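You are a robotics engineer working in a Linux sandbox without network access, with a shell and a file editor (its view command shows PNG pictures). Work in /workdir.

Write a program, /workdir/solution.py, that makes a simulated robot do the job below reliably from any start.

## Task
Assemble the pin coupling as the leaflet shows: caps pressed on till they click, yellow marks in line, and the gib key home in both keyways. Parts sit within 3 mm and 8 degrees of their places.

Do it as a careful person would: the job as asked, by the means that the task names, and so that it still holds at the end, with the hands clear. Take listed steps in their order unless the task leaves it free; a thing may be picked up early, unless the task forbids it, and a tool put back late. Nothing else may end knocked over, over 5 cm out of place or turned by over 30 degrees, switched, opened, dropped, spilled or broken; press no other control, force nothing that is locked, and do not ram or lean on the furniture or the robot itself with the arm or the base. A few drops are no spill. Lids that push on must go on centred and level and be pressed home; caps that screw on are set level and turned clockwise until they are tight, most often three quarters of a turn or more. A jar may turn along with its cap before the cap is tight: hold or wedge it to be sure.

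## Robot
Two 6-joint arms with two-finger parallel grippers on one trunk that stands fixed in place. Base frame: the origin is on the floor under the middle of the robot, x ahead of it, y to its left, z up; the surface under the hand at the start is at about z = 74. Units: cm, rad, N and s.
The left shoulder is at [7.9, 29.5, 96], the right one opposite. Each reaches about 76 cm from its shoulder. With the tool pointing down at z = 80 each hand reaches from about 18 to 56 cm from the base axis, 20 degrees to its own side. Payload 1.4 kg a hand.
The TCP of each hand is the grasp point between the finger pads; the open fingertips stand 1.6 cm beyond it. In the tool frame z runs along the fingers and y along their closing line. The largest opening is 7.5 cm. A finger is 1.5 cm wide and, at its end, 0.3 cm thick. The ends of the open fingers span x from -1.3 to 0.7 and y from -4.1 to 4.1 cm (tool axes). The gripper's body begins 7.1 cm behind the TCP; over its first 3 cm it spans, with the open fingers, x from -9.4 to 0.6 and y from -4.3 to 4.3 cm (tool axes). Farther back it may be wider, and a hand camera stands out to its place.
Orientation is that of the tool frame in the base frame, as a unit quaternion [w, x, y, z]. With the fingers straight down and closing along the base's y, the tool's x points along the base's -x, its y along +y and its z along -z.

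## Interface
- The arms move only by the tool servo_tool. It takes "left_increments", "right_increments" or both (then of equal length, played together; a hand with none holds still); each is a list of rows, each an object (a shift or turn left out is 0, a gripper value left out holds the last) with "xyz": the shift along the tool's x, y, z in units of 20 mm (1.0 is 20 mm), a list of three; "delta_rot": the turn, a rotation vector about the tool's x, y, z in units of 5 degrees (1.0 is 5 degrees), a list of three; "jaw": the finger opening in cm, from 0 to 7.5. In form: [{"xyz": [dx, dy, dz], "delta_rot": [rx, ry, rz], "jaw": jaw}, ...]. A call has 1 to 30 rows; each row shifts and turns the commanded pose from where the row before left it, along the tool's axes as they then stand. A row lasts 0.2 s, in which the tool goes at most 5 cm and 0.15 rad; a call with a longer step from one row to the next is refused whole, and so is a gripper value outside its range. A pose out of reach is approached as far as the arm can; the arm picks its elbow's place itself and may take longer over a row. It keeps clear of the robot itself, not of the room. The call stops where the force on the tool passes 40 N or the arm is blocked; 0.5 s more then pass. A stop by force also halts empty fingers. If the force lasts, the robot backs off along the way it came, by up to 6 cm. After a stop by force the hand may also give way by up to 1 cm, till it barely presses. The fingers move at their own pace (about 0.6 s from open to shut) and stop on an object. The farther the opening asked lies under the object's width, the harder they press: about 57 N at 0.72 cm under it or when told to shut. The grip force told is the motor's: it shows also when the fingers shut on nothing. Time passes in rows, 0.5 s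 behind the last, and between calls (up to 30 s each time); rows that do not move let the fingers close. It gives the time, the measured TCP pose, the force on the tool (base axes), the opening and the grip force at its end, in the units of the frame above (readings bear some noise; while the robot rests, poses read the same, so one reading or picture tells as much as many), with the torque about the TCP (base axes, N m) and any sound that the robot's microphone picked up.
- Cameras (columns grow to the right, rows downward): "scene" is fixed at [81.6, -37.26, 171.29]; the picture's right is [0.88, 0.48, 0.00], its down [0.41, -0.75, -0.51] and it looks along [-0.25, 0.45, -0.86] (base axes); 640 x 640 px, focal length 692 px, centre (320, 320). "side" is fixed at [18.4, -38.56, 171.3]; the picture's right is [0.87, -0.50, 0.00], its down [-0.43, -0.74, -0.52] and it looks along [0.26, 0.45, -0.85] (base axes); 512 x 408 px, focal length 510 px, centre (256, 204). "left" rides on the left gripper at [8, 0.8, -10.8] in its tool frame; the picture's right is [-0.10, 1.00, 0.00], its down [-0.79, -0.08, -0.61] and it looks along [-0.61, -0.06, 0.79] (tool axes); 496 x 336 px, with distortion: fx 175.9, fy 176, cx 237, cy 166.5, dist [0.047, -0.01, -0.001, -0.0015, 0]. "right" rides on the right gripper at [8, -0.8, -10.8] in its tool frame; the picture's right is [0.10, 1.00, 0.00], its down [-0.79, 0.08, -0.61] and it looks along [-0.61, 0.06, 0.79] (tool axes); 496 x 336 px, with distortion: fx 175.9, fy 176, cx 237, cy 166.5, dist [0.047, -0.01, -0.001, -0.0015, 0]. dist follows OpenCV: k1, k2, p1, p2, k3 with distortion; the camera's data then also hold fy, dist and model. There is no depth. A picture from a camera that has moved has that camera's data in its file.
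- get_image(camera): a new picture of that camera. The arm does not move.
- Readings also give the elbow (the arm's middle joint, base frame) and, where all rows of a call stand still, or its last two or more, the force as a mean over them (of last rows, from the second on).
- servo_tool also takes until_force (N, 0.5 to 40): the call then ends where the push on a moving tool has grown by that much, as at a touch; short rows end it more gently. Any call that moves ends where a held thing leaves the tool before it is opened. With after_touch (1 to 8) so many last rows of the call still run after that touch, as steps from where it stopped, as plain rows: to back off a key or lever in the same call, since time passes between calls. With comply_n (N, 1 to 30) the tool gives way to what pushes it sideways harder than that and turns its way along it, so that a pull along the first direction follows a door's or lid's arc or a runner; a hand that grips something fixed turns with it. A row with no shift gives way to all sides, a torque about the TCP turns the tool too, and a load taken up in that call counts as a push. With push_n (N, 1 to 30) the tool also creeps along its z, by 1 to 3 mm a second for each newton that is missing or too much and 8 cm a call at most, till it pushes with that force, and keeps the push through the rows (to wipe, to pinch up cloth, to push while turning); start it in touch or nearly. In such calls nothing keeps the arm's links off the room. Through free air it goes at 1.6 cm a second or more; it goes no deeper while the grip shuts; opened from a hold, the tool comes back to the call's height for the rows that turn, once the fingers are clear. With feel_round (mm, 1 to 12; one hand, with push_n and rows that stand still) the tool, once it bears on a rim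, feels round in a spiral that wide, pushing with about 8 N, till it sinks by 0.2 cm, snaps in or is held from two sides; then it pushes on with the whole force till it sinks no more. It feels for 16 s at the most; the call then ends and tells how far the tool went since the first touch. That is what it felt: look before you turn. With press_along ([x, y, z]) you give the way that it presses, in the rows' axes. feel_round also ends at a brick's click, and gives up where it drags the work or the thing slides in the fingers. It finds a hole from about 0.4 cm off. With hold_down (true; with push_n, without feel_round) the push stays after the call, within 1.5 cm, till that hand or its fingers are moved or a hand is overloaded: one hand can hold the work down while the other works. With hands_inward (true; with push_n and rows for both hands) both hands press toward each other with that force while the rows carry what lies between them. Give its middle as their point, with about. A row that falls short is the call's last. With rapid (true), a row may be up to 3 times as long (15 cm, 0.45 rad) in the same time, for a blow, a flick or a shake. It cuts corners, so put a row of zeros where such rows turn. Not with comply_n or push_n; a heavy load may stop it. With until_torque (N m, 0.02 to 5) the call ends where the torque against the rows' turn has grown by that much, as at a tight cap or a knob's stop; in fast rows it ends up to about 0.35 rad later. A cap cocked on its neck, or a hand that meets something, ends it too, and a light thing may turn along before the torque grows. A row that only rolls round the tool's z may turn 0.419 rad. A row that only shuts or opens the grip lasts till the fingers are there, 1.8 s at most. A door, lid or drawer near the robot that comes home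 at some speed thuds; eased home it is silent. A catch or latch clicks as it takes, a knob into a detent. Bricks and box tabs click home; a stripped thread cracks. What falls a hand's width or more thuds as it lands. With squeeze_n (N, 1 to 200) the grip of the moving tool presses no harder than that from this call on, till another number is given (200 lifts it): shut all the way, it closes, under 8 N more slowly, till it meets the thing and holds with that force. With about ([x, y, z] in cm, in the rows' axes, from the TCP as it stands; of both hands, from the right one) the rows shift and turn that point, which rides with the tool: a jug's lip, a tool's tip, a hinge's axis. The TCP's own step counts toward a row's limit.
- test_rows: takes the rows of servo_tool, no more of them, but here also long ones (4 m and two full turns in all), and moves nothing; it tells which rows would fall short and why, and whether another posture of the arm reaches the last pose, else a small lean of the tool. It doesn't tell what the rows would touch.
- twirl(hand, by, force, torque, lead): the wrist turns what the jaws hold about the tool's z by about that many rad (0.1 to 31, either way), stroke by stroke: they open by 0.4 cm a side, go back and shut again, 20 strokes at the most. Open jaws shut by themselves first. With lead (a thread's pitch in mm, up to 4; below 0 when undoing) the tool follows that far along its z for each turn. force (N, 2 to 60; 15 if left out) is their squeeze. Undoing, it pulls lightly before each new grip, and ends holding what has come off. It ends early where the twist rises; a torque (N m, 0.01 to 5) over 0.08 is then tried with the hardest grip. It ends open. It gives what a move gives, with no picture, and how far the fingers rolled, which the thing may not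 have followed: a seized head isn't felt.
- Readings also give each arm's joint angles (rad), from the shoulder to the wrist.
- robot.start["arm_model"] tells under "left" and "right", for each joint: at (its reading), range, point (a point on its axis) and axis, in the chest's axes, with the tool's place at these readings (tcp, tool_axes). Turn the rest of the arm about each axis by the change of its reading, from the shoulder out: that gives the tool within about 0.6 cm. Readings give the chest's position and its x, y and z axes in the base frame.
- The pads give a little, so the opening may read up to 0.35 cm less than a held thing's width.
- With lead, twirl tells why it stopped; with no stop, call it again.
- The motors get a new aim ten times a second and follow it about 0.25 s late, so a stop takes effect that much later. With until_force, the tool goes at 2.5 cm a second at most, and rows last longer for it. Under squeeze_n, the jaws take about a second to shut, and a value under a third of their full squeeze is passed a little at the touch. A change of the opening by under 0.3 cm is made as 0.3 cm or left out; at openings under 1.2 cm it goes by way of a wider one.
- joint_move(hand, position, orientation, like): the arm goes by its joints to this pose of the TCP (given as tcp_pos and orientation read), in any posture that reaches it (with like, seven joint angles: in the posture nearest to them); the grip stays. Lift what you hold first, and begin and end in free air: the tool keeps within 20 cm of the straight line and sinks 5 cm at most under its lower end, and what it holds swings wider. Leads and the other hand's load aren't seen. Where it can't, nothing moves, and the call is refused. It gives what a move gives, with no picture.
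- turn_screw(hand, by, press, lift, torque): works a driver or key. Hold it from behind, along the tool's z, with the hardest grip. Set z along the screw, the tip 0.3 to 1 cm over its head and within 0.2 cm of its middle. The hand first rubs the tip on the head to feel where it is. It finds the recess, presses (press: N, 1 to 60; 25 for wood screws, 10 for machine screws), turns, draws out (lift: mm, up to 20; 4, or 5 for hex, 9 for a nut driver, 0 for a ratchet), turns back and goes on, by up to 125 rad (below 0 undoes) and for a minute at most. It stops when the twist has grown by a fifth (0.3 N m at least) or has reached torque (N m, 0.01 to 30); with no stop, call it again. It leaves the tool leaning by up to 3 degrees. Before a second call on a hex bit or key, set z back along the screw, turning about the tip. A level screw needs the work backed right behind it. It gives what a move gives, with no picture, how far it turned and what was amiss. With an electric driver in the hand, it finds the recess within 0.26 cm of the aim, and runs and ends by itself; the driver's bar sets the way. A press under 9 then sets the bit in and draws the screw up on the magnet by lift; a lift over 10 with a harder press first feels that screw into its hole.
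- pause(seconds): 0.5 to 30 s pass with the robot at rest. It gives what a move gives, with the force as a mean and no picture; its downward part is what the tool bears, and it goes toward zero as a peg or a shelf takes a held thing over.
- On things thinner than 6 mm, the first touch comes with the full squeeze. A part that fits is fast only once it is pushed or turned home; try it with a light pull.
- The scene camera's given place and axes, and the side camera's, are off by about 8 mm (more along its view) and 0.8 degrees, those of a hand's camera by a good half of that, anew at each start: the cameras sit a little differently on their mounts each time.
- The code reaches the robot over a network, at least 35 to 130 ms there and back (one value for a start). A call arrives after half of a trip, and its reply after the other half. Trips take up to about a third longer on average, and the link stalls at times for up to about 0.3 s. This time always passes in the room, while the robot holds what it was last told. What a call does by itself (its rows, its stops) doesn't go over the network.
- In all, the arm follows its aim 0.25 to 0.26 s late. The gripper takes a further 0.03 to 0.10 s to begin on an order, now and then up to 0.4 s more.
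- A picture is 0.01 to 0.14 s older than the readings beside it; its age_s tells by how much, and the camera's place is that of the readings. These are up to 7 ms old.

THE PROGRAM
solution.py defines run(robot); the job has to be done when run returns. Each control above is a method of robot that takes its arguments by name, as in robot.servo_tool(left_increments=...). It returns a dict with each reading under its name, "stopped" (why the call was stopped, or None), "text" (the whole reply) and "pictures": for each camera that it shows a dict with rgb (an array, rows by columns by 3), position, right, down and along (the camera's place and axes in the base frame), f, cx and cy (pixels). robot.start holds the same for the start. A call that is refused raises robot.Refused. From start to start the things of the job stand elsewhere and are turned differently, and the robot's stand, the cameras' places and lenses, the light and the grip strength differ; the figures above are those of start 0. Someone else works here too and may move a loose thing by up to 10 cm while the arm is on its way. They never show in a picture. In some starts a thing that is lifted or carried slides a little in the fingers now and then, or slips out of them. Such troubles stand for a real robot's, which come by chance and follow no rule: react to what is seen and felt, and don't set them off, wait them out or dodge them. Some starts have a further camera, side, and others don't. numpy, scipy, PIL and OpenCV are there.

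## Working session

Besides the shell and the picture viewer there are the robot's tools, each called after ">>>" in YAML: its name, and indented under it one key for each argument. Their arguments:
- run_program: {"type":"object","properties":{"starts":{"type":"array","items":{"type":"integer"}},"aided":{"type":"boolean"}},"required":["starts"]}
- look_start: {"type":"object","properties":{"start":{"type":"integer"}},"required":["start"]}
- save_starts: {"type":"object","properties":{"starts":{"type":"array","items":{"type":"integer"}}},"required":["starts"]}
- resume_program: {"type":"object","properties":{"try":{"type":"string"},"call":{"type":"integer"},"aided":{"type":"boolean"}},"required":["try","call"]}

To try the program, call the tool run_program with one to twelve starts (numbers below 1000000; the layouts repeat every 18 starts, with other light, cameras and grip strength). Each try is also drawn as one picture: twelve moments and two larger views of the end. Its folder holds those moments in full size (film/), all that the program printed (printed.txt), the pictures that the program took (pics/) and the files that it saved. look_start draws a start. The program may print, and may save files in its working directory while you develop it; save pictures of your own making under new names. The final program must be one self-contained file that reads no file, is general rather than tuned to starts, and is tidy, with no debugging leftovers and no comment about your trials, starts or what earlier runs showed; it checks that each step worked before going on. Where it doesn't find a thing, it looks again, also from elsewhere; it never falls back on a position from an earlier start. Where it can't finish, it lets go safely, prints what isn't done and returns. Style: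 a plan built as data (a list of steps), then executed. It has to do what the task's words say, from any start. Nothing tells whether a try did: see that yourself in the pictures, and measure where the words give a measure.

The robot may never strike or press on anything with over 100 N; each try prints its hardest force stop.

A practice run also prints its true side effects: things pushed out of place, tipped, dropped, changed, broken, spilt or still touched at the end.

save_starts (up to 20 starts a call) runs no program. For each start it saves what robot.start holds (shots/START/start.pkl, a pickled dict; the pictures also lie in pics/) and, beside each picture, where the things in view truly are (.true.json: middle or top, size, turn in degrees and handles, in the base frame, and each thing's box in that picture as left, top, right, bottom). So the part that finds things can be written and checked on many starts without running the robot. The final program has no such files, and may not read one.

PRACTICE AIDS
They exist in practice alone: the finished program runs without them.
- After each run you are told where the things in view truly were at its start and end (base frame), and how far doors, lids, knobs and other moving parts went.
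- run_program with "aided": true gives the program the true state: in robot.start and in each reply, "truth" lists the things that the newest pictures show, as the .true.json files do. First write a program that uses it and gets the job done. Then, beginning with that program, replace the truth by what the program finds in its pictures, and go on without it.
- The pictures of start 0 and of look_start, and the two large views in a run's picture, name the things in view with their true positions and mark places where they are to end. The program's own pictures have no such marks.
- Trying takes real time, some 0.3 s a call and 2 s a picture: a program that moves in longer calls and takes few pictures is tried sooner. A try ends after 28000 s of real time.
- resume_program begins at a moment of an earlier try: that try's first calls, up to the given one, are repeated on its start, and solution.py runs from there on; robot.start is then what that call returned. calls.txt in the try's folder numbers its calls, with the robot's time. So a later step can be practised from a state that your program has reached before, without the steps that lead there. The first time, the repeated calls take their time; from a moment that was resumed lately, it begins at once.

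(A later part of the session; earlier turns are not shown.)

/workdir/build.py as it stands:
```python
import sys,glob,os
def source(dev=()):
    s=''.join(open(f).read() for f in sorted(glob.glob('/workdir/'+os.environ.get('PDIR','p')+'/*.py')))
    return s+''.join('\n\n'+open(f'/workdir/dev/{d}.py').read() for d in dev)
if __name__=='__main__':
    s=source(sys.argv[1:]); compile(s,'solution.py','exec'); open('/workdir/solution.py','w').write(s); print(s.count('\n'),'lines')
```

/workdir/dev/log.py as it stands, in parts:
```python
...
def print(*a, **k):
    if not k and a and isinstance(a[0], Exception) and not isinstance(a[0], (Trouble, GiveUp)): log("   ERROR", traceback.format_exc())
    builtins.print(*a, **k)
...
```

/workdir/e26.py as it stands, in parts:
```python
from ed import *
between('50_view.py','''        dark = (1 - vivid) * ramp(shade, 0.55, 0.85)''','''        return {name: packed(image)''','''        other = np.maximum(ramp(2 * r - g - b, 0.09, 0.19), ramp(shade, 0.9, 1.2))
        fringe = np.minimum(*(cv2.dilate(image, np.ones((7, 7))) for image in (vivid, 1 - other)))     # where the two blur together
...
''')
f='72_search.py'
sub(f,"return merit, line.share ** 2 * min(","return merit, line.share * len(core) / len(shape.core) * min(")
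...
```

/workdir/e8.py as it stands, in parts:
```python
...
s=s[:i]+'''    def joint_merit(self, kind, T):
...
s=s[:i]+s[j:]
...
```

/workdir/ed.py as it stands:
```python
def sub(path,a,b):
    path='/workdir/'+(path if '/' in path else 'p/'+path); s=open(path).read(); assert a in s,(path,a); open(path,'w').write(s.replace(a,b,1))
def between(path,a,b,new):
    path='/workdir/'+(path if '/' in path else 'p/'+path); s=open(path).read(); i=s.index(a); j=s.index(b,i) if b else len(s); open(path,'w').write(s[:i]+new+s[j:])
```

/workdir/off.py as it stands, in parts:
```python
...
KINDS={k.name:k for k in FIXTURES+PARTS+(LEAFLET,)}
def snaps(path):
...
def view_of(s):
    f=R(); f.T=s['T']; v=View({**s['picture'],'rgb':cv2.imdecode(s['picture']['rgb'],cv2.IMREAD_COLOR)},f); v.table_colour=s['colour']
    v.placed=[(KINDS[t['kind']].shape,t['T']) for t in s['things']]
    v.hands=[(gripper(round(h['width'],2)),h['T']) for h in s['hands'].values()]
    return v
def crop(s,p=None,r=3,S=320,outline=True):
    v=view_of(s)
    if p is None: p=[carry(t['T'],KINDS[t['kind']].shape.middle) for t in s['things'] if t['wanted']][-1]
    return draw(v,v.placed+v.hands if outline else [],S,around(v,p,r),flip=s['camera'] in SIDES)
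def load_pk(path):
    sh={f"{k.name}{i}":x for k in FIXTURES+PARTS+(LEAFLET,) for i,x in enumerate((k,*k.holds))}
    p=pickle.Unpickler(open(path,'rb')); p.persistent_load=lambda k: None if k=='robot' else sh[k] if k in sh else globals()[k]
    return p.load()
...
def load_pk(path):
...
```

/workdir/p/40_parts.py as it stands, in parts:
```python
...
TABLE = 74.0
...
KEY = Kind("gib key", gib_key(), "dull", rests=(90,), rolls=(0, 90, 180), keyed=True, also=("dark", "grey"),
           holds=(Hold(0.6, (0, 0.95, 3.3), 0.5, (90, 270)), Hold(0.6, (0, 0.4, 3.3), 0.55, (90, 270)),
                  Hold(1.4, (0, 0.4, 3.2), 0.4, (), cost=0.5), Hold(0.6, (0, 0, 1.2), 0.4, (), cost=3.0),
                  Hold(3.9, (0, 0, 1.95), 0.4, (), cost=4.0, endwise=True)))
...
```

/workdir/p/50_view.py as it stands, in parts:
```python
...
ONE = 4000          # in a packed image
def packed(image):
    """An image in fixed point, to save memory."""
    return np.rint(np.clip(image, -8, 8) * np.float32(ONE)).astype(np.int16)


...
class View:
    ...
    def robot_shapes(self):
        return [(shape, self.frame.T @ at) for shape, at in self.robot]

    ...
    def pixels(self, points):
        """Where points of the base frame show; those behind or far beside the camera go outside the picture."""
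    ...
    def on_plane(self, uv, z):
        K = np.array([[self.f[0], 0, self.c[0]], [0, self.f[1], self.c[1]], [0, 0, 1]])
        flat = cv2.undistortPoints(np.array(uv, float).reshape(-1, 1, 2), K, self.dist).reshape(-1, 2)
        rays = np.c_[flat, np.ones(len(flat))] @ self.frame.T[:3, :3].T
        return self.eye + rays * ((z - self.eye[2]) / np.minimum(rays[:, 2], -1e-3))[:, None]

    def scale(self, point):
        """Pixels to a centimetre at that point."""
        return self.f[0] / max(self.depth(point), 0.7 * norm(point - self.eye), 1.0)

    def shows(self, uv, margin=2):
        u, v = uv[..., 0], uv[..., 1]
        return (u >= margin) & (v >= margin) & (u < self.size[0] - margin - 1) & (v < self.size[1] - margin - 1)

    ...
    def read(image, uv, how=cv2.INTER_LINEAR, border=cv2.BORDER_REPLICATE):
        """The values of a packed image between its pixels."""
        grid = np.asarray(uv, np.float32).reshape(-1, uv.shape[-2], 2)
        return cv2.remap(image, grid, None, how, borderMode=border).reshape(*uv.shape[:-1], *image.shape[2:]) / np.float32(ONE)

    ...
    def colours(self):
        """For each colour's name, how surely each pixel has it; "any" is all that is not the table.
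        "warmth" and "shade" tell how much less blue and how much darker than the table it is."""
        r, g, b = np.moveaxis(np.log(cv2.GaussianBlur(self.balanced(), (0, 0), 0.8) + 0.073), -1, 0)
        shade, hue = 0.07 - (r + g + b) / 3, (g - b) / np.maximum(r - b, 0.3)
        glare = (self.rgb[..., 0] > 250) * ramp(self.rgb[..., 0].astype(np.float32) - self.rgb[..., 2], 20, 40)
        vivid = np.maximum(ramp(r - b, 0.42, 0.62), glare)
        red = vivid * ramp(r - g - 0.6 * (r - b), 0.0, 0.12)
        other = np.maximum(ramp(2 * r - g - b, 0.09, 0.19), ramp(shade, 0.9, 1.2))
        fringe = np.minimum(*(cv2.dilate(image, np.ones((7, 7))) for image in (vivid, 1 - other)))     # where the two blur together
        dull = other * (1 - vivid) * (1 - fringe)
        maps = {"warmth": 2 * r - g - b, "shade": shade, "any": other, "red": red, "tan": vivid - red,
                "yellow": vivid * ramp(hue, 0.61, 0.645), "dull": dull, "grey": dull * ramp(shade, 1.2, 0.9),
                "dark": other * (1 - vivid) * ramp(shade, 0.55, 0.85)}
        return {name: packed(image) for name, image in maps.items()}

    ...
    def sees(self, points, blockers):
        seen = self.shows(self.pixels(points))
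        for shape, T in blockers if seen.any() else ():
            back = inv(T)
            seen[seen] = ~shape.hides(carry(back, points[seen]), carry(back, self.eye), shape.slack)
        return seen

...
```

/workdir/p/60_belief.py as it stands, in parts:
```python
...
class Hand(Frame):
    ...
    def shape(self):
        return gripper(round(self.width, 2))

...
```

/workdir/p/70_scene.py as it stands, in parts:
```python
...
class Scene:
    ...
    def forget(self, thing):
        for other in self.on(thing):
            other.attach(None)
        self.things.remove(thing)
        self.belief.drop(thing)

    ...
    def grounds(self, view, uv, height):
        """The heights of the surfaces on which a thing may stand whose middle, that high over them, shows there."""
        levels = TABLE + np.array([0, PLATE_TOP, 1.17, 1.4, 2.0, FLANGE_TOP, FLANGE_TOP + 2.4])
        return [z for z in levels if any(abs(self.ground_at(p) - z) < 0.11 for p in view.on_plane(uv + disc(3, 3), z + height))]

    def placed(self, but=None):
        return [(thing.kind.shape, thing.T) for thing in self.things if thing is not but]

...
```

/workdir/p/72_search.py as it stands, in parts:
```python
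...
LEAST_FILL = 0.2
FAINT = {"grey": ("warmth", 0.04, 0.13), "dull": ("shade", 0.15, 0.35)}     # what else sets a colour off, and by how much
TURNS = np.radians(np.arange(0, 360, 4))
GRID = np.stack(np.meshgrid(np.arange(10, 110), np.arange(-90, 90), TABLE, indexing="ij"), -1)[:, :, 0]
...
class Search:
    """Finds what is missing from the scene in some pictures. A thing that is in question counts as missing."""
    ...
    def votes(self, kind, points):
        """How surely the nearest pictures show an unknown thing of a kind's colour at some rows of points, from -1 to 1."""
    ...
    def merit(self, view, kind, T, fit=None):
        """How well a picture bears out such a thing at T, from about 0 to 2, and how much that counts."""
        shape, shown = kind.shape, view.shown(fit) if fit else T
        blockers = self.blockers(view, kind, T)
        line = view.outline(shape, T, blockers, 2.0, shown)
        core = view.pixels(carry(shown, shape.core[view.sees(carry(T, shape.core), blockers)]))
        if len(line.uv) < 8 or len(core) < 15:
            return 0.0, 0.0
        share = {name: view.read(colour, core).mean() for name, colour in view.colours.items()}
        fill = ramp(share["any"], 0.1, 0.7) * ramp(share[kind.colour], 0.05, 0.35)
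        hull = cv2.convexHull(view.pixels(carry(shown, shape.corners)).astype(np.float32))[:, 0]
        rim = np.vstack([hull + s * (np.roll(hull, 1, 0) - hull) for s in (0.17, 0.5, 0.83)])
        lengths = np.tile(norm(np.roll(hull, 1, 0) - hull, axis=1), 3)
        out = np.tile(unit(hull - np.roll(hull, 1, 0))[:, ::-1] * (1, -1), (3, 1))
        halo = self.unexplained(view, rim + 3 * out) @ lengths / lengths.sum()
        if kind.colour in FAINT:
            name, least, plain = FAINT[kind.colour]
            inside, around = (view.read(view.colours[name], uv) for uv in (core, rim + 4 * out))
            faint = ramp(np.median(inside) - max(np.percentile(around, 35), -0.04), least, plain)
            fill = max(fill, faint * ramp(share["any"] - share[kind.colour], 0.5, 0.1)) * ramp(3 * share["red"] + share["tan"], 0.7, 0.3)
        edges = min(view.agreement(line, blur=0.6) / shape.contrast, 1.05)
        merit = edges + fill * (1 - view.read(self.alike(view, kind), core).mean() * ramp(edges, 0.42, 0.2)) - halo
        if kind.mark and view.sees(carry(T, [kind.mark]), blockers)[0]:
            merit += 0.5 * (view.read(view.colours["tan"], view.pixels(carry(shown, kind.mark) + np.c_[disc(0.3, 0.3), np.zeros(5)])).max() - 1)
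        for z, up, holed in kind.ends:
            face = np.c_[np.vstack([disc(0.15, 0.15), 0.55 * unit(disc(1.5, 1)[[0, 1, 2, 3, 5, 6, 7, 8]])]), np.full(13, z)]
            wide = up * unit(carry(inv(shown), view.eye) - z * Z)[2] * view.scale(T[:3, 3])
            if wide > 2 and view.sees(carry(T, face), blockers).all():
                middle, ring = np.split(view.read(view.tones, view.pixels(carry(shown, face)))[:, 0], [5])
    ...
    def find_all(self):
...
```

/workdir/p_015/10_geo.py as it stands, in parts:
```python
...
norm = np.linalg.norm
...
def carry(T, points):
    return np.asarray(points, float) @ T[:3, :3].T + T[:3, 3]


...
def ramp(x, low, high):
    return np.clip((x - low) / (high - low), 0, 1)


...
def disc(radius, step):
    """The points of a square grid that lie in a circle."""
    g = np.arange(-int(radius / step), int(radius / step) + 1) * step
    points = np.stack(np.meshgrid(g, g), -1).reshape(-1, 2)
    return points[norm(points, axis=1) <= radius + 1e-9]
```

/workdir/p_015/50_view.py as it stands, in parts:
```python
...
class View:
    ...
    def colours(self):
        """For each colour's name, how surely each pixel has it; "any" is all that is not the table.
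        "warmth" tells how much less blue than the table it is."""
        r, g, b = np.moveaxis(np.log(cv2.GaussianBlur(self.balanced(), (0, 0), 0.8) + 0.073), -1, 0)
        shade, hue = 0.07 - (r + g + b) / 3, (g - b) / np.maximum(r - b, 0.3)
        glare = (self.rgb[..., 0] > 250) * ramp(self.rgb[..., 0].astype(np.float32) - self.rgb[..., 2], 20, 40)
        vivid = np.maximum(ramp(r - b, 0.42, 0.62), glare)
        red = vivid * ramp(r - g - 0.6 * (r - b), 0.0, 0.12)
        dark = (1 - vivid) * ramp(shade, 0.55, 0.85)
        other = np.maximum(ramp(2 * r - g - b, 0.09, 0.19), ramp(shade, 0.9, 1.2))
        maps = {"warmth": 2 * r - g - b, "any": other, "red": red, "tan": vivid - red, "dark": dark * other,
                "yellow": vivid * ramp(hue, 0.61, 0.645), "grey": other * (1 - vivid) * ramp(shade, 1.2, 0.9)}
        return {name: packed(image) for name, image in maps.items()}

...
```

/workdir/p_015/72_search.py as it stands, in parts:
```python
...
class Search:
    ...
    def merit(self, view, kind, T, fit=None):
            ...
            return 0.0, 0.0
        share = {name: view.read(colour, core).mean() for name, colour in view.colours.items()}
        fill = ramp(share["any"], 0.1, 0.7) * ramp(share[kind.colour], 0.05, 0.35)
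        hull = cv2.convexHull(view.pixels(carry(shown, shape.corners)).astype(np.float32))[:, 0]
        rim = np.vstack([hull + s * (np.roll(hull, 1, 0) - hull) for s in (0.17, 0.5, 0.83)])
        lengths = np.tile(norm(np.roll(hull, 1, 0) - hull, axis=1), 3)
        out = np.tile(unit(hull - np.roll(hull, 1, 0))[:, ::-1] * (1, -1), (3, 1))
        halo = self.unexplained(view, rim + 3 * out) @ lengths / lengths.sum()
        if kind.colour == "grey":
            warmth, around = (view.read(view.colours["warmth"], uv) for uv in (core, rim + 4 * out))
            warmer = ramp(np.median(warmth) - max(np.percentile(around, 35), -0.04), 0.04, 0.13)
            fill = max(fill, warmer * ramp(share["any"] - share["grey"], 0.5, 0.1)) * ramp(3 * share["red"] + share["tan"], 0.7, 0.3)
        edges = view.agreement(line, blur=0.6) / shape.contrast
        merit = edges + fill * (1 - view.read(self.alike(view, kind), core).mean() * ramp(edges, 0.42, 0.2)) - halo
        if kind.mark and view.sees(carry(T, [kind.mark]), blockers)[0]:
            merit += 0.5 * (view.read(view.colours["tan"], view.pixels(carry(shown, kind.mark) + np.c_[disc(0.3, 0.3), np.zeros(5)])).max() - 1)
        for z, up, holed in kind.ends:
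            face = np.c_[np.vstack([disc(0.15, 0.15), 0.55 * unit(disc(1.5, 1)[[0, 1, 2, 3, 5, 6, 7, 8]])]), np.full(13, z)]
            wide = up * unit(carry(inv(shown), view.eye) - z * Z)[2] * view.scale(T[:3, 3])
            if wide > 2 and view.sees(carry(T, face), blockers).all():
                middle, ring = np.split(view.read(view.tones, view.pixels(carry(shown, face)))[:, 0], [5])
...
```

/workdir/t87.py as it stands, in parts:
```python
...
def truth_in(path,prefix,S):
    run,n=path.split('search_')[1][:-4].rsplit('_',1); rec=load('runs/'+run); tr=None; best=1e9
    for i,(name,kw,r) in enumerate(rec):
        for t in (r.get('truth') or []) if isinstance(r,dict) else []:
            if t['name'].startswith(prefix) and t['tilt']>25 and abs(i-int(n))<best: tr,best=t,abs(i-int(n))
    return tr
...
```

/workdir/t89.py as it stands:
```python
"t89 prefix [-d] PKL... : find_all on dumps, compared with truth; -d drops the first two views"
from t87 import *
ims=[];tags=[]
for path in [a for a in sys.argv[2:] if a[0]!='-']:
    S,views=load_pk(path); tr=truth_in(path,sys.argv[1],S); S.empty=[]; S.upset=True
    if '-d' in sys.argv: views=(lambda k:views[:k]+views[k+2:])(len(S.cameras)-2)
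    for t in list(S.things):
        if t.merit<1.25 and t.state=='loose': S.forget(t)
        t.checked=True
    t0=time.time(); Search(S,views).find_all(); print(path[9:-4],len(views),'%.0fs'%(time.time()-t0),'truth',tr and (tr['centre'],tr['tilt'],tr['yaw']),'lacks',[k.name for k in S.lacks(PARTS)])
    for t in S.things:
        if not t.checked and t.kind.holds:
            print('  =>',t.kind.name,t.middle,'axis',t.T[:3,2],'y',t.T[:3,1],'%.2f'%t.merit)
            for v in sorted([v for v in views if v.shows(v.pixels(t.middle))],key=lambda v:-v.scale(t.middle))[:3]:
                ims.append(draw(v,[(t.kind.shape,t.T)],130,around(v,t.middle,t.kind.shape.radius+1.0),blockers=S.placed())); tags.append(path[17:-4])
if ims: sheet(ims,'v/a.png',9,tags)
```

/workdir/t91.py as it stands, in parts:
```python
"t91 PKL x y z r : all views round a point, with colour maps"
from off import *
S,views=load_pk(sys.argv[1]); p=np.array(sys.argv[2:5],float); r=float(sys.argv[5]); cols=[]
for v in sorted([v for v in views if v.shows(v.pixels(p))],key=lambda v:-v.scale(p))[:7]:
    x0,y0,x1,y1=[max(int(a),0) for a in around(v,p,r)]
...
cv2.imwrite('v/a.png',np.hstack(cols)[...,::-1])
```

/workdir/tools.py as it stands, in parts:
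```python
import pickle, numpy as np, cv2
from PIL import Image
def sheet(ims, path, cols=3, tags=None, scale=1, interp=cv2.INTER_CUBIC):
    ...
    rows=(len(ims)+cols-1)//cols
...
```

```bash
cd /workdir && cat > t92.py <<'EOF'
"t92 prefix [-d] PKL... : trace of the search near the true thing"
from t87 import *
P=[None]
ex,ah,ft,sp=Search.explain,Search.anyhow,Search.fitted,Search.spots
def near(view,uv): return norm(view.on_plane(uv,TABLE+.5)[0]-P[0])<5
on=[0]
def explain(s,view,uv,kinds):
    on[0]=near(view,uv)
    if on[0]: print(' explain view',s.views.index(view),view.on_plane(uv,TABLE+.5)[0],[k.name for k in kinds])
    r=ex(s,view,uv,kinds); on[0]=0; return r
def anyhow(s,view,kind,uv,rivals):
    if on[0]: print('   anyhow',kind.name,[(round(g,1),round(float(np.max(s.votes(kind,np.array([view.on_plane(uv+disc(2,2),g+h) for h in (0.2,0.5,0.9,1.4)])))),2)) for g in s.scene.grounds(view,uv,.6)])
    r=ah(s,view,kind,uv,rivals)
    if on[0]:
        for e in sorted(r,key=first)[::-1][:4]: print('      %.2f'%e[0],carry(e[2],kind.shape.middle),e[2][:3,2],e[2][:3,1])
    return r
Search.explain,Search.anyhow=explain,anyhow
for path in [a for a in sys.argv[2:] if a[0]!='-']:
    S,views=load_pk(path); tr=truth_in(path,sys.argv[1],S); S.empty=[]; S.upset=True; P[0]=np.array(tr['centre']); print(path,tr['centre'],tr['tilt'],tr['yaw'])
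    if '-d' in sys.argv: views=(lambda k:views[:k]+views[k+2:])(len(S.cameras)-2)
    for t in list(S.things):
        if t.merit<1.25 and t.state=='loose': S.forget(t)
        t.checked=True
    print([(round(v.scale(P[0]),1),bool(v.sees(P[0][None],S.placed()+v.robot_shapes())[0])) for v in views])
    Search(S,views).find_all()
EOF
python3 t92.py gib -d v/search_015_start90_881.pkl v/search_015_start92_1025.pkl; python3 t91.py v/search_015_start90_881.pkl 53.8 26 74.3 4; cp v/a.png v/b.png;  python3 t91.py v/search_015_start92_1025.pkl 44.4 1.8 74.7 4; python3 -c "
import cv2,numpy as np
a,b=cv2.imread('v/b.png'),cv2.imread('v/a.png'); w=max(a.shape[1],b.shape[1]); cv2.imwrite('v/a.png',np.vstack([np.pad(x,((0,0),(0,w-x.shape[1]),(0,0))) for x in (a,b)]))"
```

```text
v/search_015_start90_881.pkl [53.8, 26.0, 74.3] 90 -134.0
[(np.float64(6.4), True), (np.float64(2.9), True), (np.float64(7.0), True), (np.float64(5.7), True)]
 explain view 0 [53.49 26.26 74.5 ] ['shaft', 'pin', 'buffer', 'gib key']
   anyhow shaft [(np.float64(74.0), 0.71)]
   anyhow pin [(np.float64(74.0), 0.71)]
   anyhow buffer [(np.float64(74.0), 0.69)]
   anyhow gib key [(np.float64(74.0), 0.77)]
 explain view 2 [53.34 26.49 74.5 ] ['shaft', 'pin', 'buffer', 'gib key']
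   anyhow shaft [(np.float64(74.0), 0.7)]
   anyhow pin [(np.float64(74.0), 0.7)]
   anyhow buffer [(np.float64(74.0), 0.72)]
   anyhow gib key [(np.float64(74.0), 0.76)]
 explain view 2 [54.85 25.53 74.5 ] ['shaft', 'pin', 'buffer', 'gib key']
   anyhow shaft [(np.float64(74.0), 0.67)]
   anyhow pin [(np.float64(74.0), 0.67)]
   anyhow buffer [(np.float64(74.0), 0.54)]
   anyhow gib key [(np.float64(74.0), 0.69)]
 explain view 3 [53.18 26.14 74.5 ] ['shaft', 'pin', 'buffer', 'gib key']
   anyhow shaft [(np.float64(74.0), 0.72)]
   anyhow pin [(np.float64(74.0), 0.72)]
   anyhow buffer [(np.float64(74.0), 0.71)]
   anyhow gib key [(np.float64(74.0), 0.77)]
 explain view 0 [53.49 26.26 74.5 ] ['gib key']
   anyhow gib key [(np.float64(74.0), 0.77)]
 explain view 2 [53.34 26.49 74.5 ] ['gib key']
   anyhow gib key [(np.float64(74.0), 0.76)]
 explain view 3 [53.18 26.14 74.5 ] ['gib key']
   anyhow gib key [(np.float64(74.0), 0.77)]
v/search_015_start92_1025.pkl [44.4, 1.8, 74.7] 90 130.0
[(np.float64(6.0), False), (np.float64(4.1), True), (np.float64(6.5), True), (np.float64(6.9), True)]
 explain view 1 [42.83  1.79 74.5 ] ['buffer', 'gib key']
   anyhow buffer [(np.float64(74.0), 0.21)]
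   anyhow gib key [(np.float64(74.0), 0.37)]
 explain view 2 [43.57  0.92 74.5 ] ['shaft', 'pin', 'buffer', 'gib key']
   anyhow shaft [(np.float64(74.0), 0.4)]
   anyhow pin [(np.float64(74.0), 0.4)]
   anyhow buffer [(np.float64(74.0), 0.24)]
   anyhow gib key [(np.float64(74.0), 0.51)]
 explain view 2 [44.42  0.37 74.5 ] ['shaft', 'pin', 'buffer', 'gib key']
   anyhow shaft [(np.float64(74.0), 0.47)]
   anyhow pin [(np.float64(74.0), 0.47)]
   anyhow buffer [(np.float64(74.0), 0.43)]
   anyhow gib key [(np.float64(74.0), 0.57)]
 explain view 3 [42.99  1.61 74.5 ] ['shaft', 'pin', 'buffer', 'gib key']
   anyhow shaft [(np.float64(74.0), 0.31)]
   anyhow pin [(np.float64(74.0), 0.31)]
   anyhow buffer [(np.float64(74.0), 0.47)]
   anyhow gib key [(np.float64(74.0), 0.65)]
 explain view 3 [44.45  0.32 74.5 ] ['shaft', 'pin', 'buffer', 'gib key']
   anyhow shaft [(np.float64(74.0), 0.46)]
   anyhow pin [(np.float64(74.0), 0.46)]
   anyhow buffer [(np.float64(74.0), 0.4)]
   anyhow gib key [(np.float64(74.0), 0.55)]
 explain view 3 [42.99  1.61 74.5 ] ['gib key']
   anyhow gib key [(np.float64(74.0), 0.65)]
 explain view 3 [44.45  0.32 74.5 ] ['gib key']
   anyhow gib key [(np.float64(74.0), 0.55)]
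2 [41.53 29.   81.49] [ 89.08 100.6  112.24] 12.9
4 [37.48 27.72 95.61] [ 89.68  99.98 110.92] 7.0
0 [ 76.57 -68.91 143.54] [ 99.12 110.68 123.96] 6.4
5 [36.54  5.57 94.  ] [ 94.84 107.4  121.7 ] 5.7
3 [ 23.56 -32.39 108.42] [113.88 128.48 144.88] 3.4
1 [-48.01 -79.79 205.22] [100.46 111.12 122.56] 2.9
2 [29.69 -0.28 81.38] [133.8  149.84 163.72] 11.3
5 [30.4  -8.56 95.68] [ 96.68 105.2  116.64] 6.9
4 [29.32 13.01 95.64] [120.2  133.36 144.48] 6.5
0 [  55.07 -117.7   159.02] [ 94.4  104.24 113.7 ] 6.0
3 [ 23.56 -32.87 107.32] [ 98.52 106.96 117.72] 4.8
1 [ -9.33 -70.6  140.97] [ 87.78  95.84 103.74] 4.1
```

View /workdir/v/a.png

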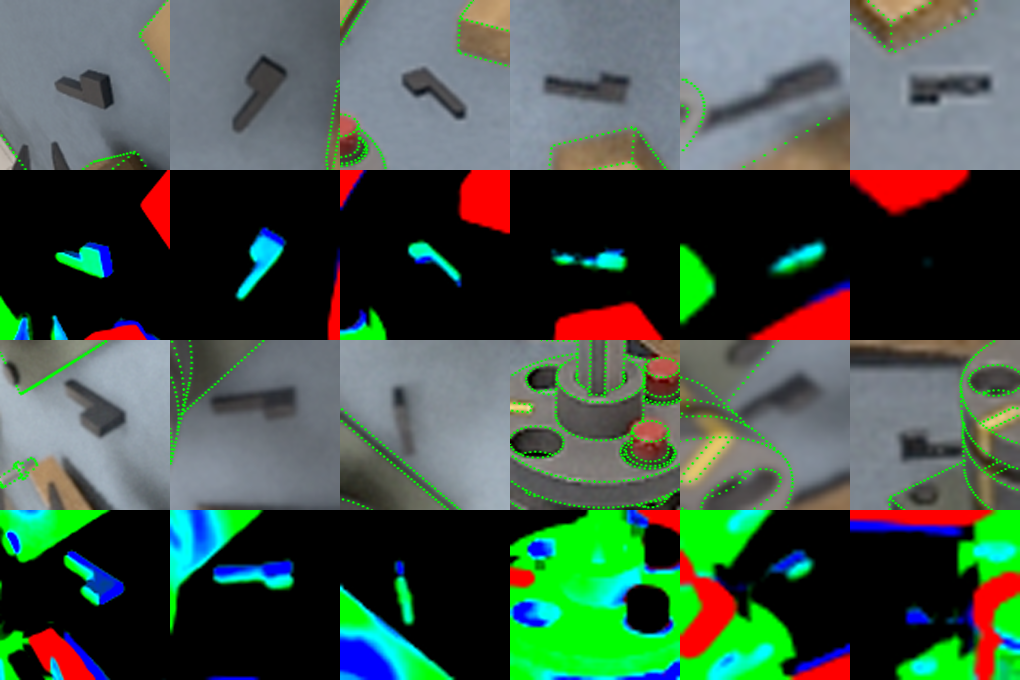

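```bash
cd /workdir && cat > e27.py <<'EOF'
from ed import *
between('50_view.py','''        fringe = np.minimum(''','''        return {name: packed(image)''','''        fringe = np.minimum(*(cv2.dilate(image, np.ones((7, 7))) for image in (vivid, 1 - other)))     # where the two blur together
        plain, thin = (1 - vivid) * (1 - fringe), ramp(cv2.morphologyEx(shade, cv2.MORPH_TOPHAT, np.ones((13, 13))), 0.12, 0.24)
        maps = {"warmth": 2 * r - g - b, "any": other, "red": red, "tan": vivid - red, "yellow": vivid * ramp(hue, 0.61, 0.645),
                "dull": plain * np.maximum(other, thin), "grey": plain * other * ramp(shade, 1.2, 0.9),
                "dark": (1 - vivid) * other * ramp(shade, 0.55, 0.85)}
''')
sub('50_view.py','''        "warmth" and "shade" tell how much less blue and how much darker than the table it is."""''','''        "warmth" tells how much less blue than the table it is."""''')
f='72_search.py'
between(f,'''        if kind.colour in FAINT:''','''        edges = min(view.agreement''','''        if kind.colour == "grey":
            warmth, around = (view.read(view.colours["warmth"], uv) for uv in (core, rim + 4 * out))
            warmer = ramp(np.median(warmth) - max(np.percentile(around, 35), -0.04), 0.04, 0.13)
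            fill = max(fill, warmer * ramp(share["any"] - share["grey"], 0.5, 0.1)) * ramp(3 * share["red"] + share["tan"], 0.7, 0.3)
''')
sub(f,'''FAINT = {"grey": ("warmth", 0.04, 0.13), "dull": ("shade", 0.15, 0.35)}     # what else sets a colour off, and by how much
''','')
sub(f,'fill = ramp(share["any"], 0.1, 0.7) *','fill = ramp(max(share["any"], share["dull"] * (kind is KEY)), 0.1, 0.7) *')
EOF
python3 e27.py;  python3 t89.py gib -d v/search_015_start90_881.pkl v/search_015_start92_1025.pkl v/search_015_start99_902.pkl v/search_015_start93_1108.pkl v/search_015_start95_833.pkl v/search_015_start98_793.pkl v/search_015_start100_1008.pkl v/search_015_start103_807.pkl v/search_015_start105_912.pkl v/search_015_start91_708.pkl | grep -v "=> pin"
```

```text
015_start90_881 4 3s truth ([53.8, 26.0, 74.3], 90, -134.0) lacks []
  => gib key [54.19 25.6  74.3 ] axis [-0.72  0.7  -0.  ] y [-0.7  -0.72 -0.  ] 1.86
015_start92_1025 4 5s truth ([44.4, 1.8, 74.7], 90, 130.0) lacks ['cap', 'washer']
  => gib key [43.73  0.89 74.69] axis [-0.83  0.56 -0.  ] y [-0.  0.  1.] 1.74
015_start99_902 4 3s truth ([55.7, 17.9, 74.3], 90, -69.0) lacks []
  => gib key [56.02 17.75 74.29] axis [-0.94 -0.34 -0.  ] y [ 0.34 -0.94 -0.  ] 1.87
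015_start93_1108 4 5s truth ([53.6, -2.8, 74.3], 90, -126.0) lacks ['washer']
  => gib key [54.36 -4.09 74.29] axis [-0.79  0.61 -0.  ] y [-0.61 -0.79 -0.  ] 1.87
015_start95_833 4 7s truth ([47.0, 8.1, 74.3], 90, -57.0) lacks ['shaft', 'pin']
  => shaft [56.87 -3.64 75.6 ] axis [0.1  0.96 0.28] y [-0.99  0.1  -0.01] 1.43
  => gib key [45.43  8.46 74.29] axis [ 0.83  0.56 -0.  ] y [ 0.56 -0.83 -0.  ] 1.77
015_start98_793 4 5s truth ([45.5, -3.0, 74.3], 90, 154.0) lacks ['pin', 'washer']
  => gib key [44.55 -2.19 74.29] axis [ 0.42  0.91 -0.  ] y [-0.91  0.42 -0.  ] 1.80
015_start100_1008 4 3s truth ([50.4, 9.9, 74.3], 90, -175.0) lacks ['cap', 'washer']
  => gib key [50.23  9.05 74.3 ] axis [-0.07  1.   -0.  ] y [-1.   -0.07 -0.  ] 1.87
015_start103_807 4 9s truth ([60.8, 13.5, 74.3], 90, 5.0) lacks ['cap']
  => gib key [61.44 14.31 74.3 ] axis [-0.09  1.   -0.  ] y [ 1.    0.09 -0.  ] 1.83
015_start105_912 4 3s truth ([60.3, 6.7, 74.3], 90, 27.0) lacks []
  => gib key [60.29  4.28 74.29] axis [-0.41  0.91 -0.  ] y [0.91 0.41 0.  ] 1.88
015_start91_708 4 10s truth ([51.7, 13.4, 74.3], 90, -35.0) lacks ['pin']
  => gib key [51.96 13.41 74.3 ] axis [-0.58 -0.82 -0.  ] y [ 0.82 -0.58  0.  ] 1.83
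```

```bash
cd /workdir && cat lg.py; for s in 93 95 96 98; do echo == $s; awk '/LAY shaft/{p=1} /LAY gib|STEP gib/{p=0} p' runs/015_start$s/log.txt | grep -v -E "obs off|forget|SEARCHED|watch|confirm" | sed -E 's/array//g; s/  +/ /g' | cut -c1-170 | head -42; done
```

```text
import sys,re
def lines(p):
    for l in open(p if p.endswith('.txt') else p+'/log.txt'):
        l=l.rstrip()
        l=re.sub(r"'(left|right)_mean force': \[[^]]*\],? ?|'stops so far': ('[^']*'|\d+),? ?|'stopped in row[^:]*: (\"[^\"]*\"|'[^']*'),? ?|; the commanded pose is now the measured one|np.float64| \[\] ","",l)
        if re.search(r"STOP \{[^}]*\} None F \[[^]]*\] ?\{\}",l) and 'push_n' not in l: continue
        l=re.sub(r" sig \[[^]]*\]","",l); l=re.sub(r"^\[(\d+) \d+s\]",r"[\1 ",l); l=re.sub(r"'press_along': \[[^]]*\],? ?","",l); l=l.replace("stopped in row","row").replace("'until_force'","uf").replace("{}","")
        l=re.sub(r" +"," ",l).replace("[ ","[").replace(" ]","]")
        yield l
if __name__=='__main__':
    a,b=(int(sys.argv[2]),int(sys.argv[3])) if len(sys.argv)>3 else (0,1e9); pat=sys.argv[4] if len(sys.argv)>4 else ''
    n=0;last=None
    for l in lines(sys.argv[1]):
        m=re.match(r"\[(\d+) ",l); n=int(m[1]) if m else n
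        if a<=n<=b and re.search(pat,l): print(l[:230])
== 93
[963 1301s] LAY shaft [63.13 6.63 78.33] axis [-0.14 0.86 0.5 ]
[963 1301s] PICK shaft [70.59 13.94 73.95] left tilt 58 head -47 open 3.4 cost 2.4
[972 1310s] picked w 1.92 F 56.9 grip err mm/deg [-0.65 0.65 -0.62 0.07 0.07 1.15]
[974 1311s] PUT shaft [63.55 3.98 74.87] () None
[979 1323s] insert -> True {'feel': False}
[981 1326s] LAID
[981 1326s] STEP shaft
[991 1340s] FOUND ('shaft', ([71.24, 8.35, 74.95]), 'axis', ([-0.24, 0.97, -0. ]), 1.69, [0.75, 0.74, 0.78])
[995 1350s] INSPECTED ('shaft', ([71.16, 8.42, 74.99]), 'axis', ([-0.23, 0.97, -0. ]), 1.6, [0.73, 0.75])
[1079 1454s] FAILED shaft no shaft can be found or reached
== 95
[689 922s] LAY shaft [48.96 -0.66 77.58] axis [0.27 0.82 0.5 ]
[689 922s] PICK shaft [48.09 -0.01 74. ] left tilt 33 head -93 open 3.4 cost 0.8
[699 934s] picked w 1.86 F 49.5 grip err mm/deg [ 0.1 -0.37 0.6 -0.44 -0.12 -0.89]
[701 935s] PUT shaft [48.11 -3.21 74.87] () None
[705 944s] insert -> True {'feel': False}
[707 947s] LAID
[707 947s] STEP shaft
[717 959s] FOUND ('shaft', ([26.87, 35.27, 77.1 ]), 'axis', ([-0., 0., 1.]), 1.0, [0.44, None, None])
[717 959s] FOUND ('shaft', ([56.87, -3.95, 75.33]), 'axis', ([0.05, 0.99, 0.14]), 1.28, [0.56, 0.39, 0.42])
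[717 959s] FOUND ('gib key', ([ 26.76, -70.77, 74.3 ]), 'axis', ([ 0.48, -0.87, -0. ]), 0.75, [0.36, None, None])
[723 978s] INSPECTED None
[723 978s] TROUBLE a close look shows no part there
[758 1053s] FOUND ('pin', ([56.76, -5.51, 74.74]), 'axis', ([ 0.1 , -0.98, -0.15]), 0.91, [None, None, None])
[758 1053s] FOUND ('shaft', ([ 73.1 , -67.61, 74.99]), 'axis', ([ 1. , 0.02, -0. ]), 0.81, [None, None, 0.35])
[758 1053s] FOUND ('shaft', ([85.18, 49.55, 75. ]), 'axis', ([ 0.09, 1. , -0. ]), 0.85, [None, None, None])
[806 1172s] FOUND ('shaft', ([ 86.23, -42.28, 74.99]), 'axis', ([-0.14, 0.99, -0. ]), 0.89, [None, None, None])
[806 1172s] FAILED shaft no shaft can be found or reached
== 96
[813 1226s] LAY shaft [51.65 34.66 77.6 ] axis [0.13 0.86 0.5 ]
[813 1226s] PICK shaft [51.36 45.33 73.97] left tilt 33 head -52 open 3.4 cost 0.8
[824 1236s] picked w 1.93 F 57.3 grip err mm/deg [ 0.21 -0.36 -1.51 0.01 0.01 -0.7 ]
[826 1238s] PUT shaft [51.26 32. 74.87] () None
[832 1254s] insert -> True {'feel': False}
[835 1258s] LAID
[835 1258s] STEP shaft
[842 1264s] FOUND ('shaft', ([57.08, 33.75, 74.97]), 'axis', ([ 0.1 , 0.99, -0. ]), 1.67, [0.74, 0.64, 0.83])
[842 1264s] FOUND ('pin', ([60.81, 7.23, 74.72]), 'axis', ([ 0.88, -0.45, -0.15]), 1.18, [None, None, 0.46])
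[842 1264s] FOUND ('pin', ([42.44, 17.03, 74.71]), 'axis', ([ 0.99, 0.08, -0.15]), 0.81, [None, None, None])
[842 1264s] FOUND ('pin', ([31.92, 22.78, 76.25]), 'axis', ([0., 0., 1.]), 1.0, [None, None, None])
[842 1264s] FOUND ('gib key', ([ 31.16, -60.53, 74.3 ]), 'axis', ([ 0.19, -0.98, 0. ]), 0.87, [None, None, None])
[849 1311s] INSPECTED ('shaft', ([57.11, 33.75, 74.98]), 'axis', ([-0.09, -1. , -0. ]), 1.71, [0.79, 0.77, 0.89])
[849 1311s] PICK shaft [57.39 36.83 74.98] lying left tilt -25 head -95 open 2.5 cost 4.1
[858 1323s] picked w 1.93 F 58.0 grip err mm/deg [-2.97 0. 0.49 -0. 0.29 -0.27]
[860 1324s] PUT shaft [ 42. -12. 74.] () None
[864 1334s] insert -> True {'feel': False}
[867 1338s] judge -0.13 [-0.13] at [ 2.27 -3.67 -1.03] lean 0
[870 1347s] judge 0.55 [0.55] at [ 2.19 -3.73 -1.03] lean 0
[873 1355s] judge -0.04 [-0.04] at [ 2.2 -3.74 -1.04] lean 0
[873 1355s] TROUBLE the shaft hasn't stayed in its place
[884 1371s] FOUND ('shaft', ([ 42.93, -12.94, 77.1 ]), 'axis', ([ 0., -0., 1.]), 1.4, [0.72, 0.29, None])
[884 1371s] FOUND ('buffer', ([ 44.91, -55.86, 74.8 ]), 'axis', ([-0., -0., 1.]), 1.11, [None, 0.3, None])
[884 1371s] FOUND ('shaft', ([ 41.15, -38.87, 77.1 ]), 'axis', ([ 0., -0., 1.]), 1.11, [0.4, None, None])
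[890 1414s] INSPECTED ('shaft', ([ 43. , -12.97, 77.09]), 'axis', ([ 0., -0., 1.]), 1.57, [0.58, 0.61, 0.62])
[896 1429s] INSPECTED None
[896 1429s] TROUBLE a close look shows no part there
[905 1467s] TROUBLE the shaft isn't where it was
[916 1483s] FOUND ('shaft', ([ 42.96, -12.98, 77.1 ]), 'axis', ([0., 0., 1.]), 1.29, [0.7, 0.36, 0.29])
[916 1483s] FOUND ('washer', ([52.24, 1.3 , 75.75]), 'axis', ([ 0.64, -0.2 , 0.74]), 1.39, [None, None, 0.59])
[922 1526s] INSPECTED ('shaft', ([ 43. , -12.97, 77.09]), 'axis', ([ 0., -0., 1.]), 1.59, [0.6, 0.61, 0.62])
[924 1529s] KEYWAY -6.0 base -90.0
[924 1529s] PICK shaft [ 43. -13.01 73.99] right tilt 33 head 114 open 3.4 cost 1.0
[933 1536s] picked w 1.89 F 57.5 grip err mm/deg [ 0.65 0.38 0.13 0.03 -0.05 -0.33]
[935 1538s] PUT shaft [55.48 -0.6 80.79] (2.8,) upper half
[946 1553s] STOP {'until_force': 8.0} stopped in row 15 (right hand): force F [-0.2 0.8 2.8] [] {'stopped in row 15 (right hand)': "the force on the tool changed by as mu
[948 1553s] insert -> True {'feel': False}
[952 1557s] judge 1.3 [1.66, 0.39] at [-0.22 -0.17 0.32] lean 0
[955 1563s] judge 0.23 [0.23] at [-0.23 -0.17 0.35] lean 0
[957 1566s] judge 0.44 [0.44] at [-0.23 -0.11 0.36] lean 0
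[957 1566s] TROUBLE the shaft hasn't stayed in its place
[967 1579s] FOUND ('shaft', ([31.63, 23.63, 77.1 ]), 'axis', ([0., 0., 1.]), 1.06, [0.29, None, None])
== 98
[633 872s] LAY shaft [39.04 -1.05 79.48] axis [-0.7 0.52 0.5 ]
[633 872s] PICK shaft [41.62 21.24 74. ] left tilt -5 head 92 open 3.4 cost 0.9
[642 884s] picked w 1.9 F 60.3 grip err mm/deg [-0.69 1.19 1.5 0.31 0.18 0.11]
[644 886s] PUT shaft [41.2 -2.65 74.87] () None
[650 902s] insert -> True {'feel': False}
[652 904s] LAID
[652 904s] STEP shaft
[662 917s] FOUND ('shaft', ([43.08, 3.08, 74.95]), 'axis', ([ 0.79, -0.61, -0. ]), 1.61, [0.48, 0.54, 0.66])
[662 917s] FOUND ('pin', ([36.74, 20.75, 74.5 ]), 'axis', ([-0.85, 0.47, -0.25]), 0.83, [None, None, None])
[662 917s] FOUND ('pin', ([49.02, 22.91, 75.06]), 'axis', ([-0.51, 0.74, -0.43]), 0.78, [None, None, None])
[669 955s] INSPECTED ('shaft', ([42.97, 2.99, 75.01]), 'axis', ([-0.78, 0.62, 0. ]), 1.59, [0.7, 0.81, 0.76])
[669 955s] PICK shaft [45.39 1.06 75.01] lying left tilt 46 head -39 open 3.4 cost 0.9
[678 970s] picked w 1.88 F 60.1 grip err mm/deg [-0.42 0. 0.32 -0. 0.48 -0.18]
[680 971s] SLIP shaft own
[680 971s] PUT shaft [36. 28. 74.] () None
[683 980s] STOP {'until_force': 8.0} stopped in row 14 (left hand): force F [ 3.3 -3.4 4.2] [] {'stopped in row 14 (left hand)': "the force on the tool changed by as much
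[685 982s] STOP {'until_force': 13.0} stopped in row 6 (left hand): force F [ 1.3 -2.1 2.2] [] {'stopped in row 6 (left hand)': "the force on the tool changed by as much 
[686 982s] insert -> True {'feel': False}
[689 984s] judge -0.08 [-0.08] at [0. 0. 0.] lean 0
[691 988s] judge -0.07 [-0.07] at [0. 0. 0.] lean 0
[693 994s] judge -0.08 [-0.08] at [0. 0. 0.] lean 0
[693 994s] TROUBLE the shaft hasn't stayed in its place
[697 996s] TROUBLE no way for the right hand
[700 998s] FOUND ('shaft', ([38.2 , 32.3 , 74.99]), 'axis', ([ 0.8, 0.6, -0. ]), 1.49, [0.6, 0.7, 0.64])
[707 1032s] INSPECTED ('shaft', ([38.23, 32.28, 75. ]), 'axis', ([0.8 , 0.61, 0. ]), 1.58, [0.73, 0.77, 0.89])
[707 1032s] PICK shaft [35.76 30.4 75. ] lying left tilt 46 head 37 open 3.4 cost 1.4
[716 1044s] picked w 1.88 F 60.0 grip err mm/deg [ 0.49 -0. 1.61 -0. -0.47 0.32]
[718 1045s] PUT shaft [28. 26. 74.] () None
[721 1054s] STOP {'until_force': 8.0} stopped in row 16 (left hand): force F [ 2.6 -2.6 1.6] [] {'stopped in row 16 (left hand)': "the force on the tool changed by as muc
[722 1054s] insert -> True {'feel': False}
[725 1058s] judge 1.59 [1.59] at [-1.67 -1.14 -0.11] lean 0
[729 1065s] KEYWAY -86.0 base -88.6
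[729 1065s] PICK shaft [27.88 26.09 74.09] right tilt 33 head 64 open 3.4 cost 1.1
[729 1065s] TROUBLE no way for the right hand
[729 1065s] PICK shaft [27.88 26.09 74.09] left tilt 33 head -71 open 3.4 cost 0.7
[738 1075s] picked w 1.9 F 59.9 grip err mm/deg [ 0.07 -0.25 0.71 -0.28 -0.08 -0.4 ]
[740 1076s] SLIP shaft own
[740 1076s] PUT shaft [ 40.27 -15.36 80.84] (2.8,) upper half
[754 1090s] STOP {'until_force': 8.0} stopped in row 15 (left hand): force F [ 3.7 -3. 4.8] [] {'stopped in row 15 (left hand)': "the force on the tool changed by as much
[756 1090s] insert -> True {'feel': False}
[760 1093s] judge 1.56 [1.55, 1.6] at [ 0.12 -0.01 0.4 ] lean 0
[765 1105s] KEYWAY -91.1 base -88.6
```

```bash
cd /workdir && python3 lg.py runs/015_start96 935 960 | cut -c1-170; cat > t93.py <<'EOF'
"t93 RUN a b r [kind]: crops of the pictures of a call range round the wanted thing (or last thing of a kind)"
from off import *
run,a,b,r=sys.argv[1],int(sys.argv[2]),int(sys.argv[3]),float(sys.argv[4]); ims=[];tags=[]; p=None
if len(sys.argv)>6: p=np.array(sys.argv[5:8],float)
for s in snaps('runs/'+run):
    if a<=s['n']<=b:
        c=[carry(t['T'],KINDS[t['kind']].shape.middle) for t in s['things'] if (t['kind'].startswith(sys.argv[5]) and t['wanted'] if len(sys.argv)==6 else t['wanted'])]
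        if c and len(sys.argv)<7: p=c[-1]
        if p is not None and view_of(s).shows(view_of(s).pixels(p)): ims.append(np.ascontiguousarray(crop(s,p,r,230))); tags.append(f"{s['n']} {s['camera']}")
sheet(ims[:20],'v/a.png',5,tags)
EOF
python3 t93.py 015_start96 944 958 6
```

```text
[935 PUT shaft [55.48 -0.6 80.79] (2.8,) upper half
[937 watch from [0.54 27.6 7.35] right tilt 34 head 31
[939 obs off [-6.32 -2.79 39.51] lean 1.4 yaw -0.2 low:0.60/1 upp:0.69/1 sha:0.77/1 | low:0.73/1 upp:0.71/19 sha:0.73/1
[942 obs off [0.52 0.5 37.74] lean 0.2 yaw 0.1 low:0.56/1 upp:0.69/1 sha:0.74/0 | low:0.71/0 upp:0.71/4 sha:0.73/1
[945 obs off [-0.33 -0.28 32.41] lean 0.1 yaw -0.1 low:0.57/2 upp:0.68/1 sha:0.76/0 | low:0.72/0 upp:0.72/2 sha:0.76/1
[946 STOP {uf: 8.0} row 15 (right hand): force F [-0.2 0.8 2.8]
[948 obs off [-0.06 0.06 0.46] lean 0.2 yaw -0.1 low:0.66/1 upp:0.67/1 sha:0.51/0 | low:0.73/0 upp:0.72/2 sha:0.53/1
[948 insert -> True {'feel': False}
[952 obs off [0.22 0.17 0.32] lean 0.2 yaw -0.5 low:0.56/1 upp:0.67/2 sha:0.65/1 | low:0.74/1 upp:0.73/2 sha:0.63/1
[952 judge 1.3 [1.66, 0.39] at [-0.22 -0.17 0.32] lean 0
[955 judge 0.23 [0.23] at [-0.23 -0.17 0.35] lean 0
[957 judge 0.44 [0.44] at [-0.23 -0.11 0.36] lean 0
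[957 forget shaft [55.49 -0.59 80.82]
[957 TROUBLE the shaft hasn't stayed in its place
```

View /workdir/v/a.png

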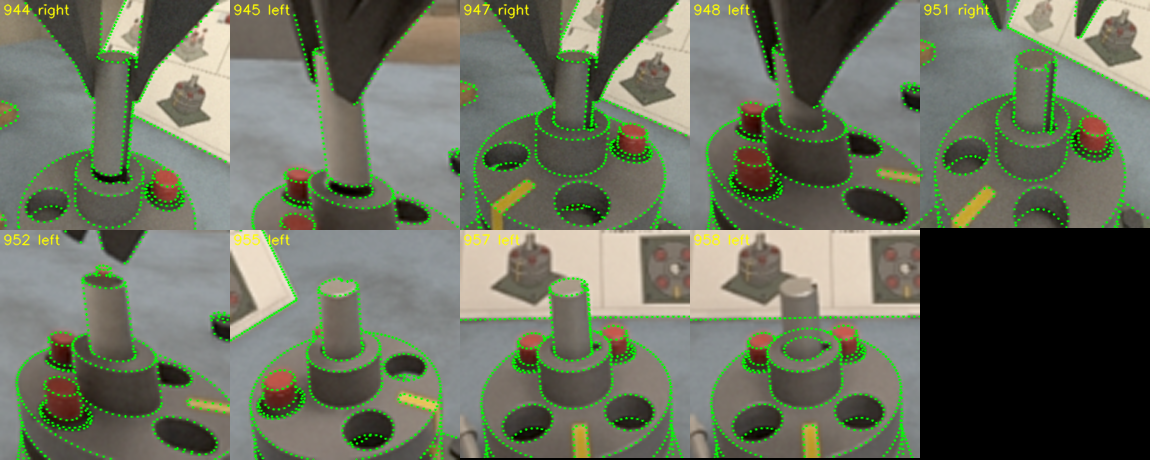

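```bash
cd /workdir && cat > t94.py <<'EOF'
from off import *
run=sys.argv[1]; ims=[]
for cam in ('left','right'):
    print(cam,[(s['n'],s['colour'].round().astype(int).tolist()) for s in snaps('runs/'+run) if s['camera']==cam][int(sys.argv[2])::8][-14:])
for s in snaps('runs/'+run):
    if str(s['n']) in sys.argv[3:]:
        v=view_of(s); print(s['n'],s['colour']); ims.append(np.hstack([v.rgb,np.dstack([np.clip(v.colours[c]/ONE*255,0,255).astype(np.uint8) for c in ('tan','grey','dark')])]))
cv2.imwrite('v/a.png',np.vstack(ims)[...,::-1])
EOF
python3 t94.py 015_start96 0 952 955 951
```

```text
left [(815, [101, 105, 107]), (836, [90, 95, 97]), (857, [87, 91, 92]), (906, [18, 22, 26]), (957, [18, 22, 26]), (988, [18, 22, 26]), (1016, [18, 22, 26]), (1047, [18, 22, 26]), (1078, [18, 22, 26]), (1110, [18, 22, 26]), (1151, [18, 22, 26]), (1202, [18, 22, 26]), (1234, [18, 22, 26]), (1266, [18, 22, 26])]
right [(774, [86, 92, 91]), (797, [98, 107, 106]), (875, [113, 122, 120]), (898, [102, 111, 110]), (924, [94, 102, 102]), (944, [104, 114, 114]), (992, [104, 113, 113]), (1034, [102, 111, 111]), (1084, [113, 125, 125]), (1124, [101, 111, 110]), (1165, [108, 118, 117]), (1195, [95, 104, 103]), (1242, [93, 102, 102]), (1274, [99, 108, 107])]
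951 [100.08 109.72 109.36]
952 [17.64 21.96 25.84]
955 [17.64 21.96 25.84]
```

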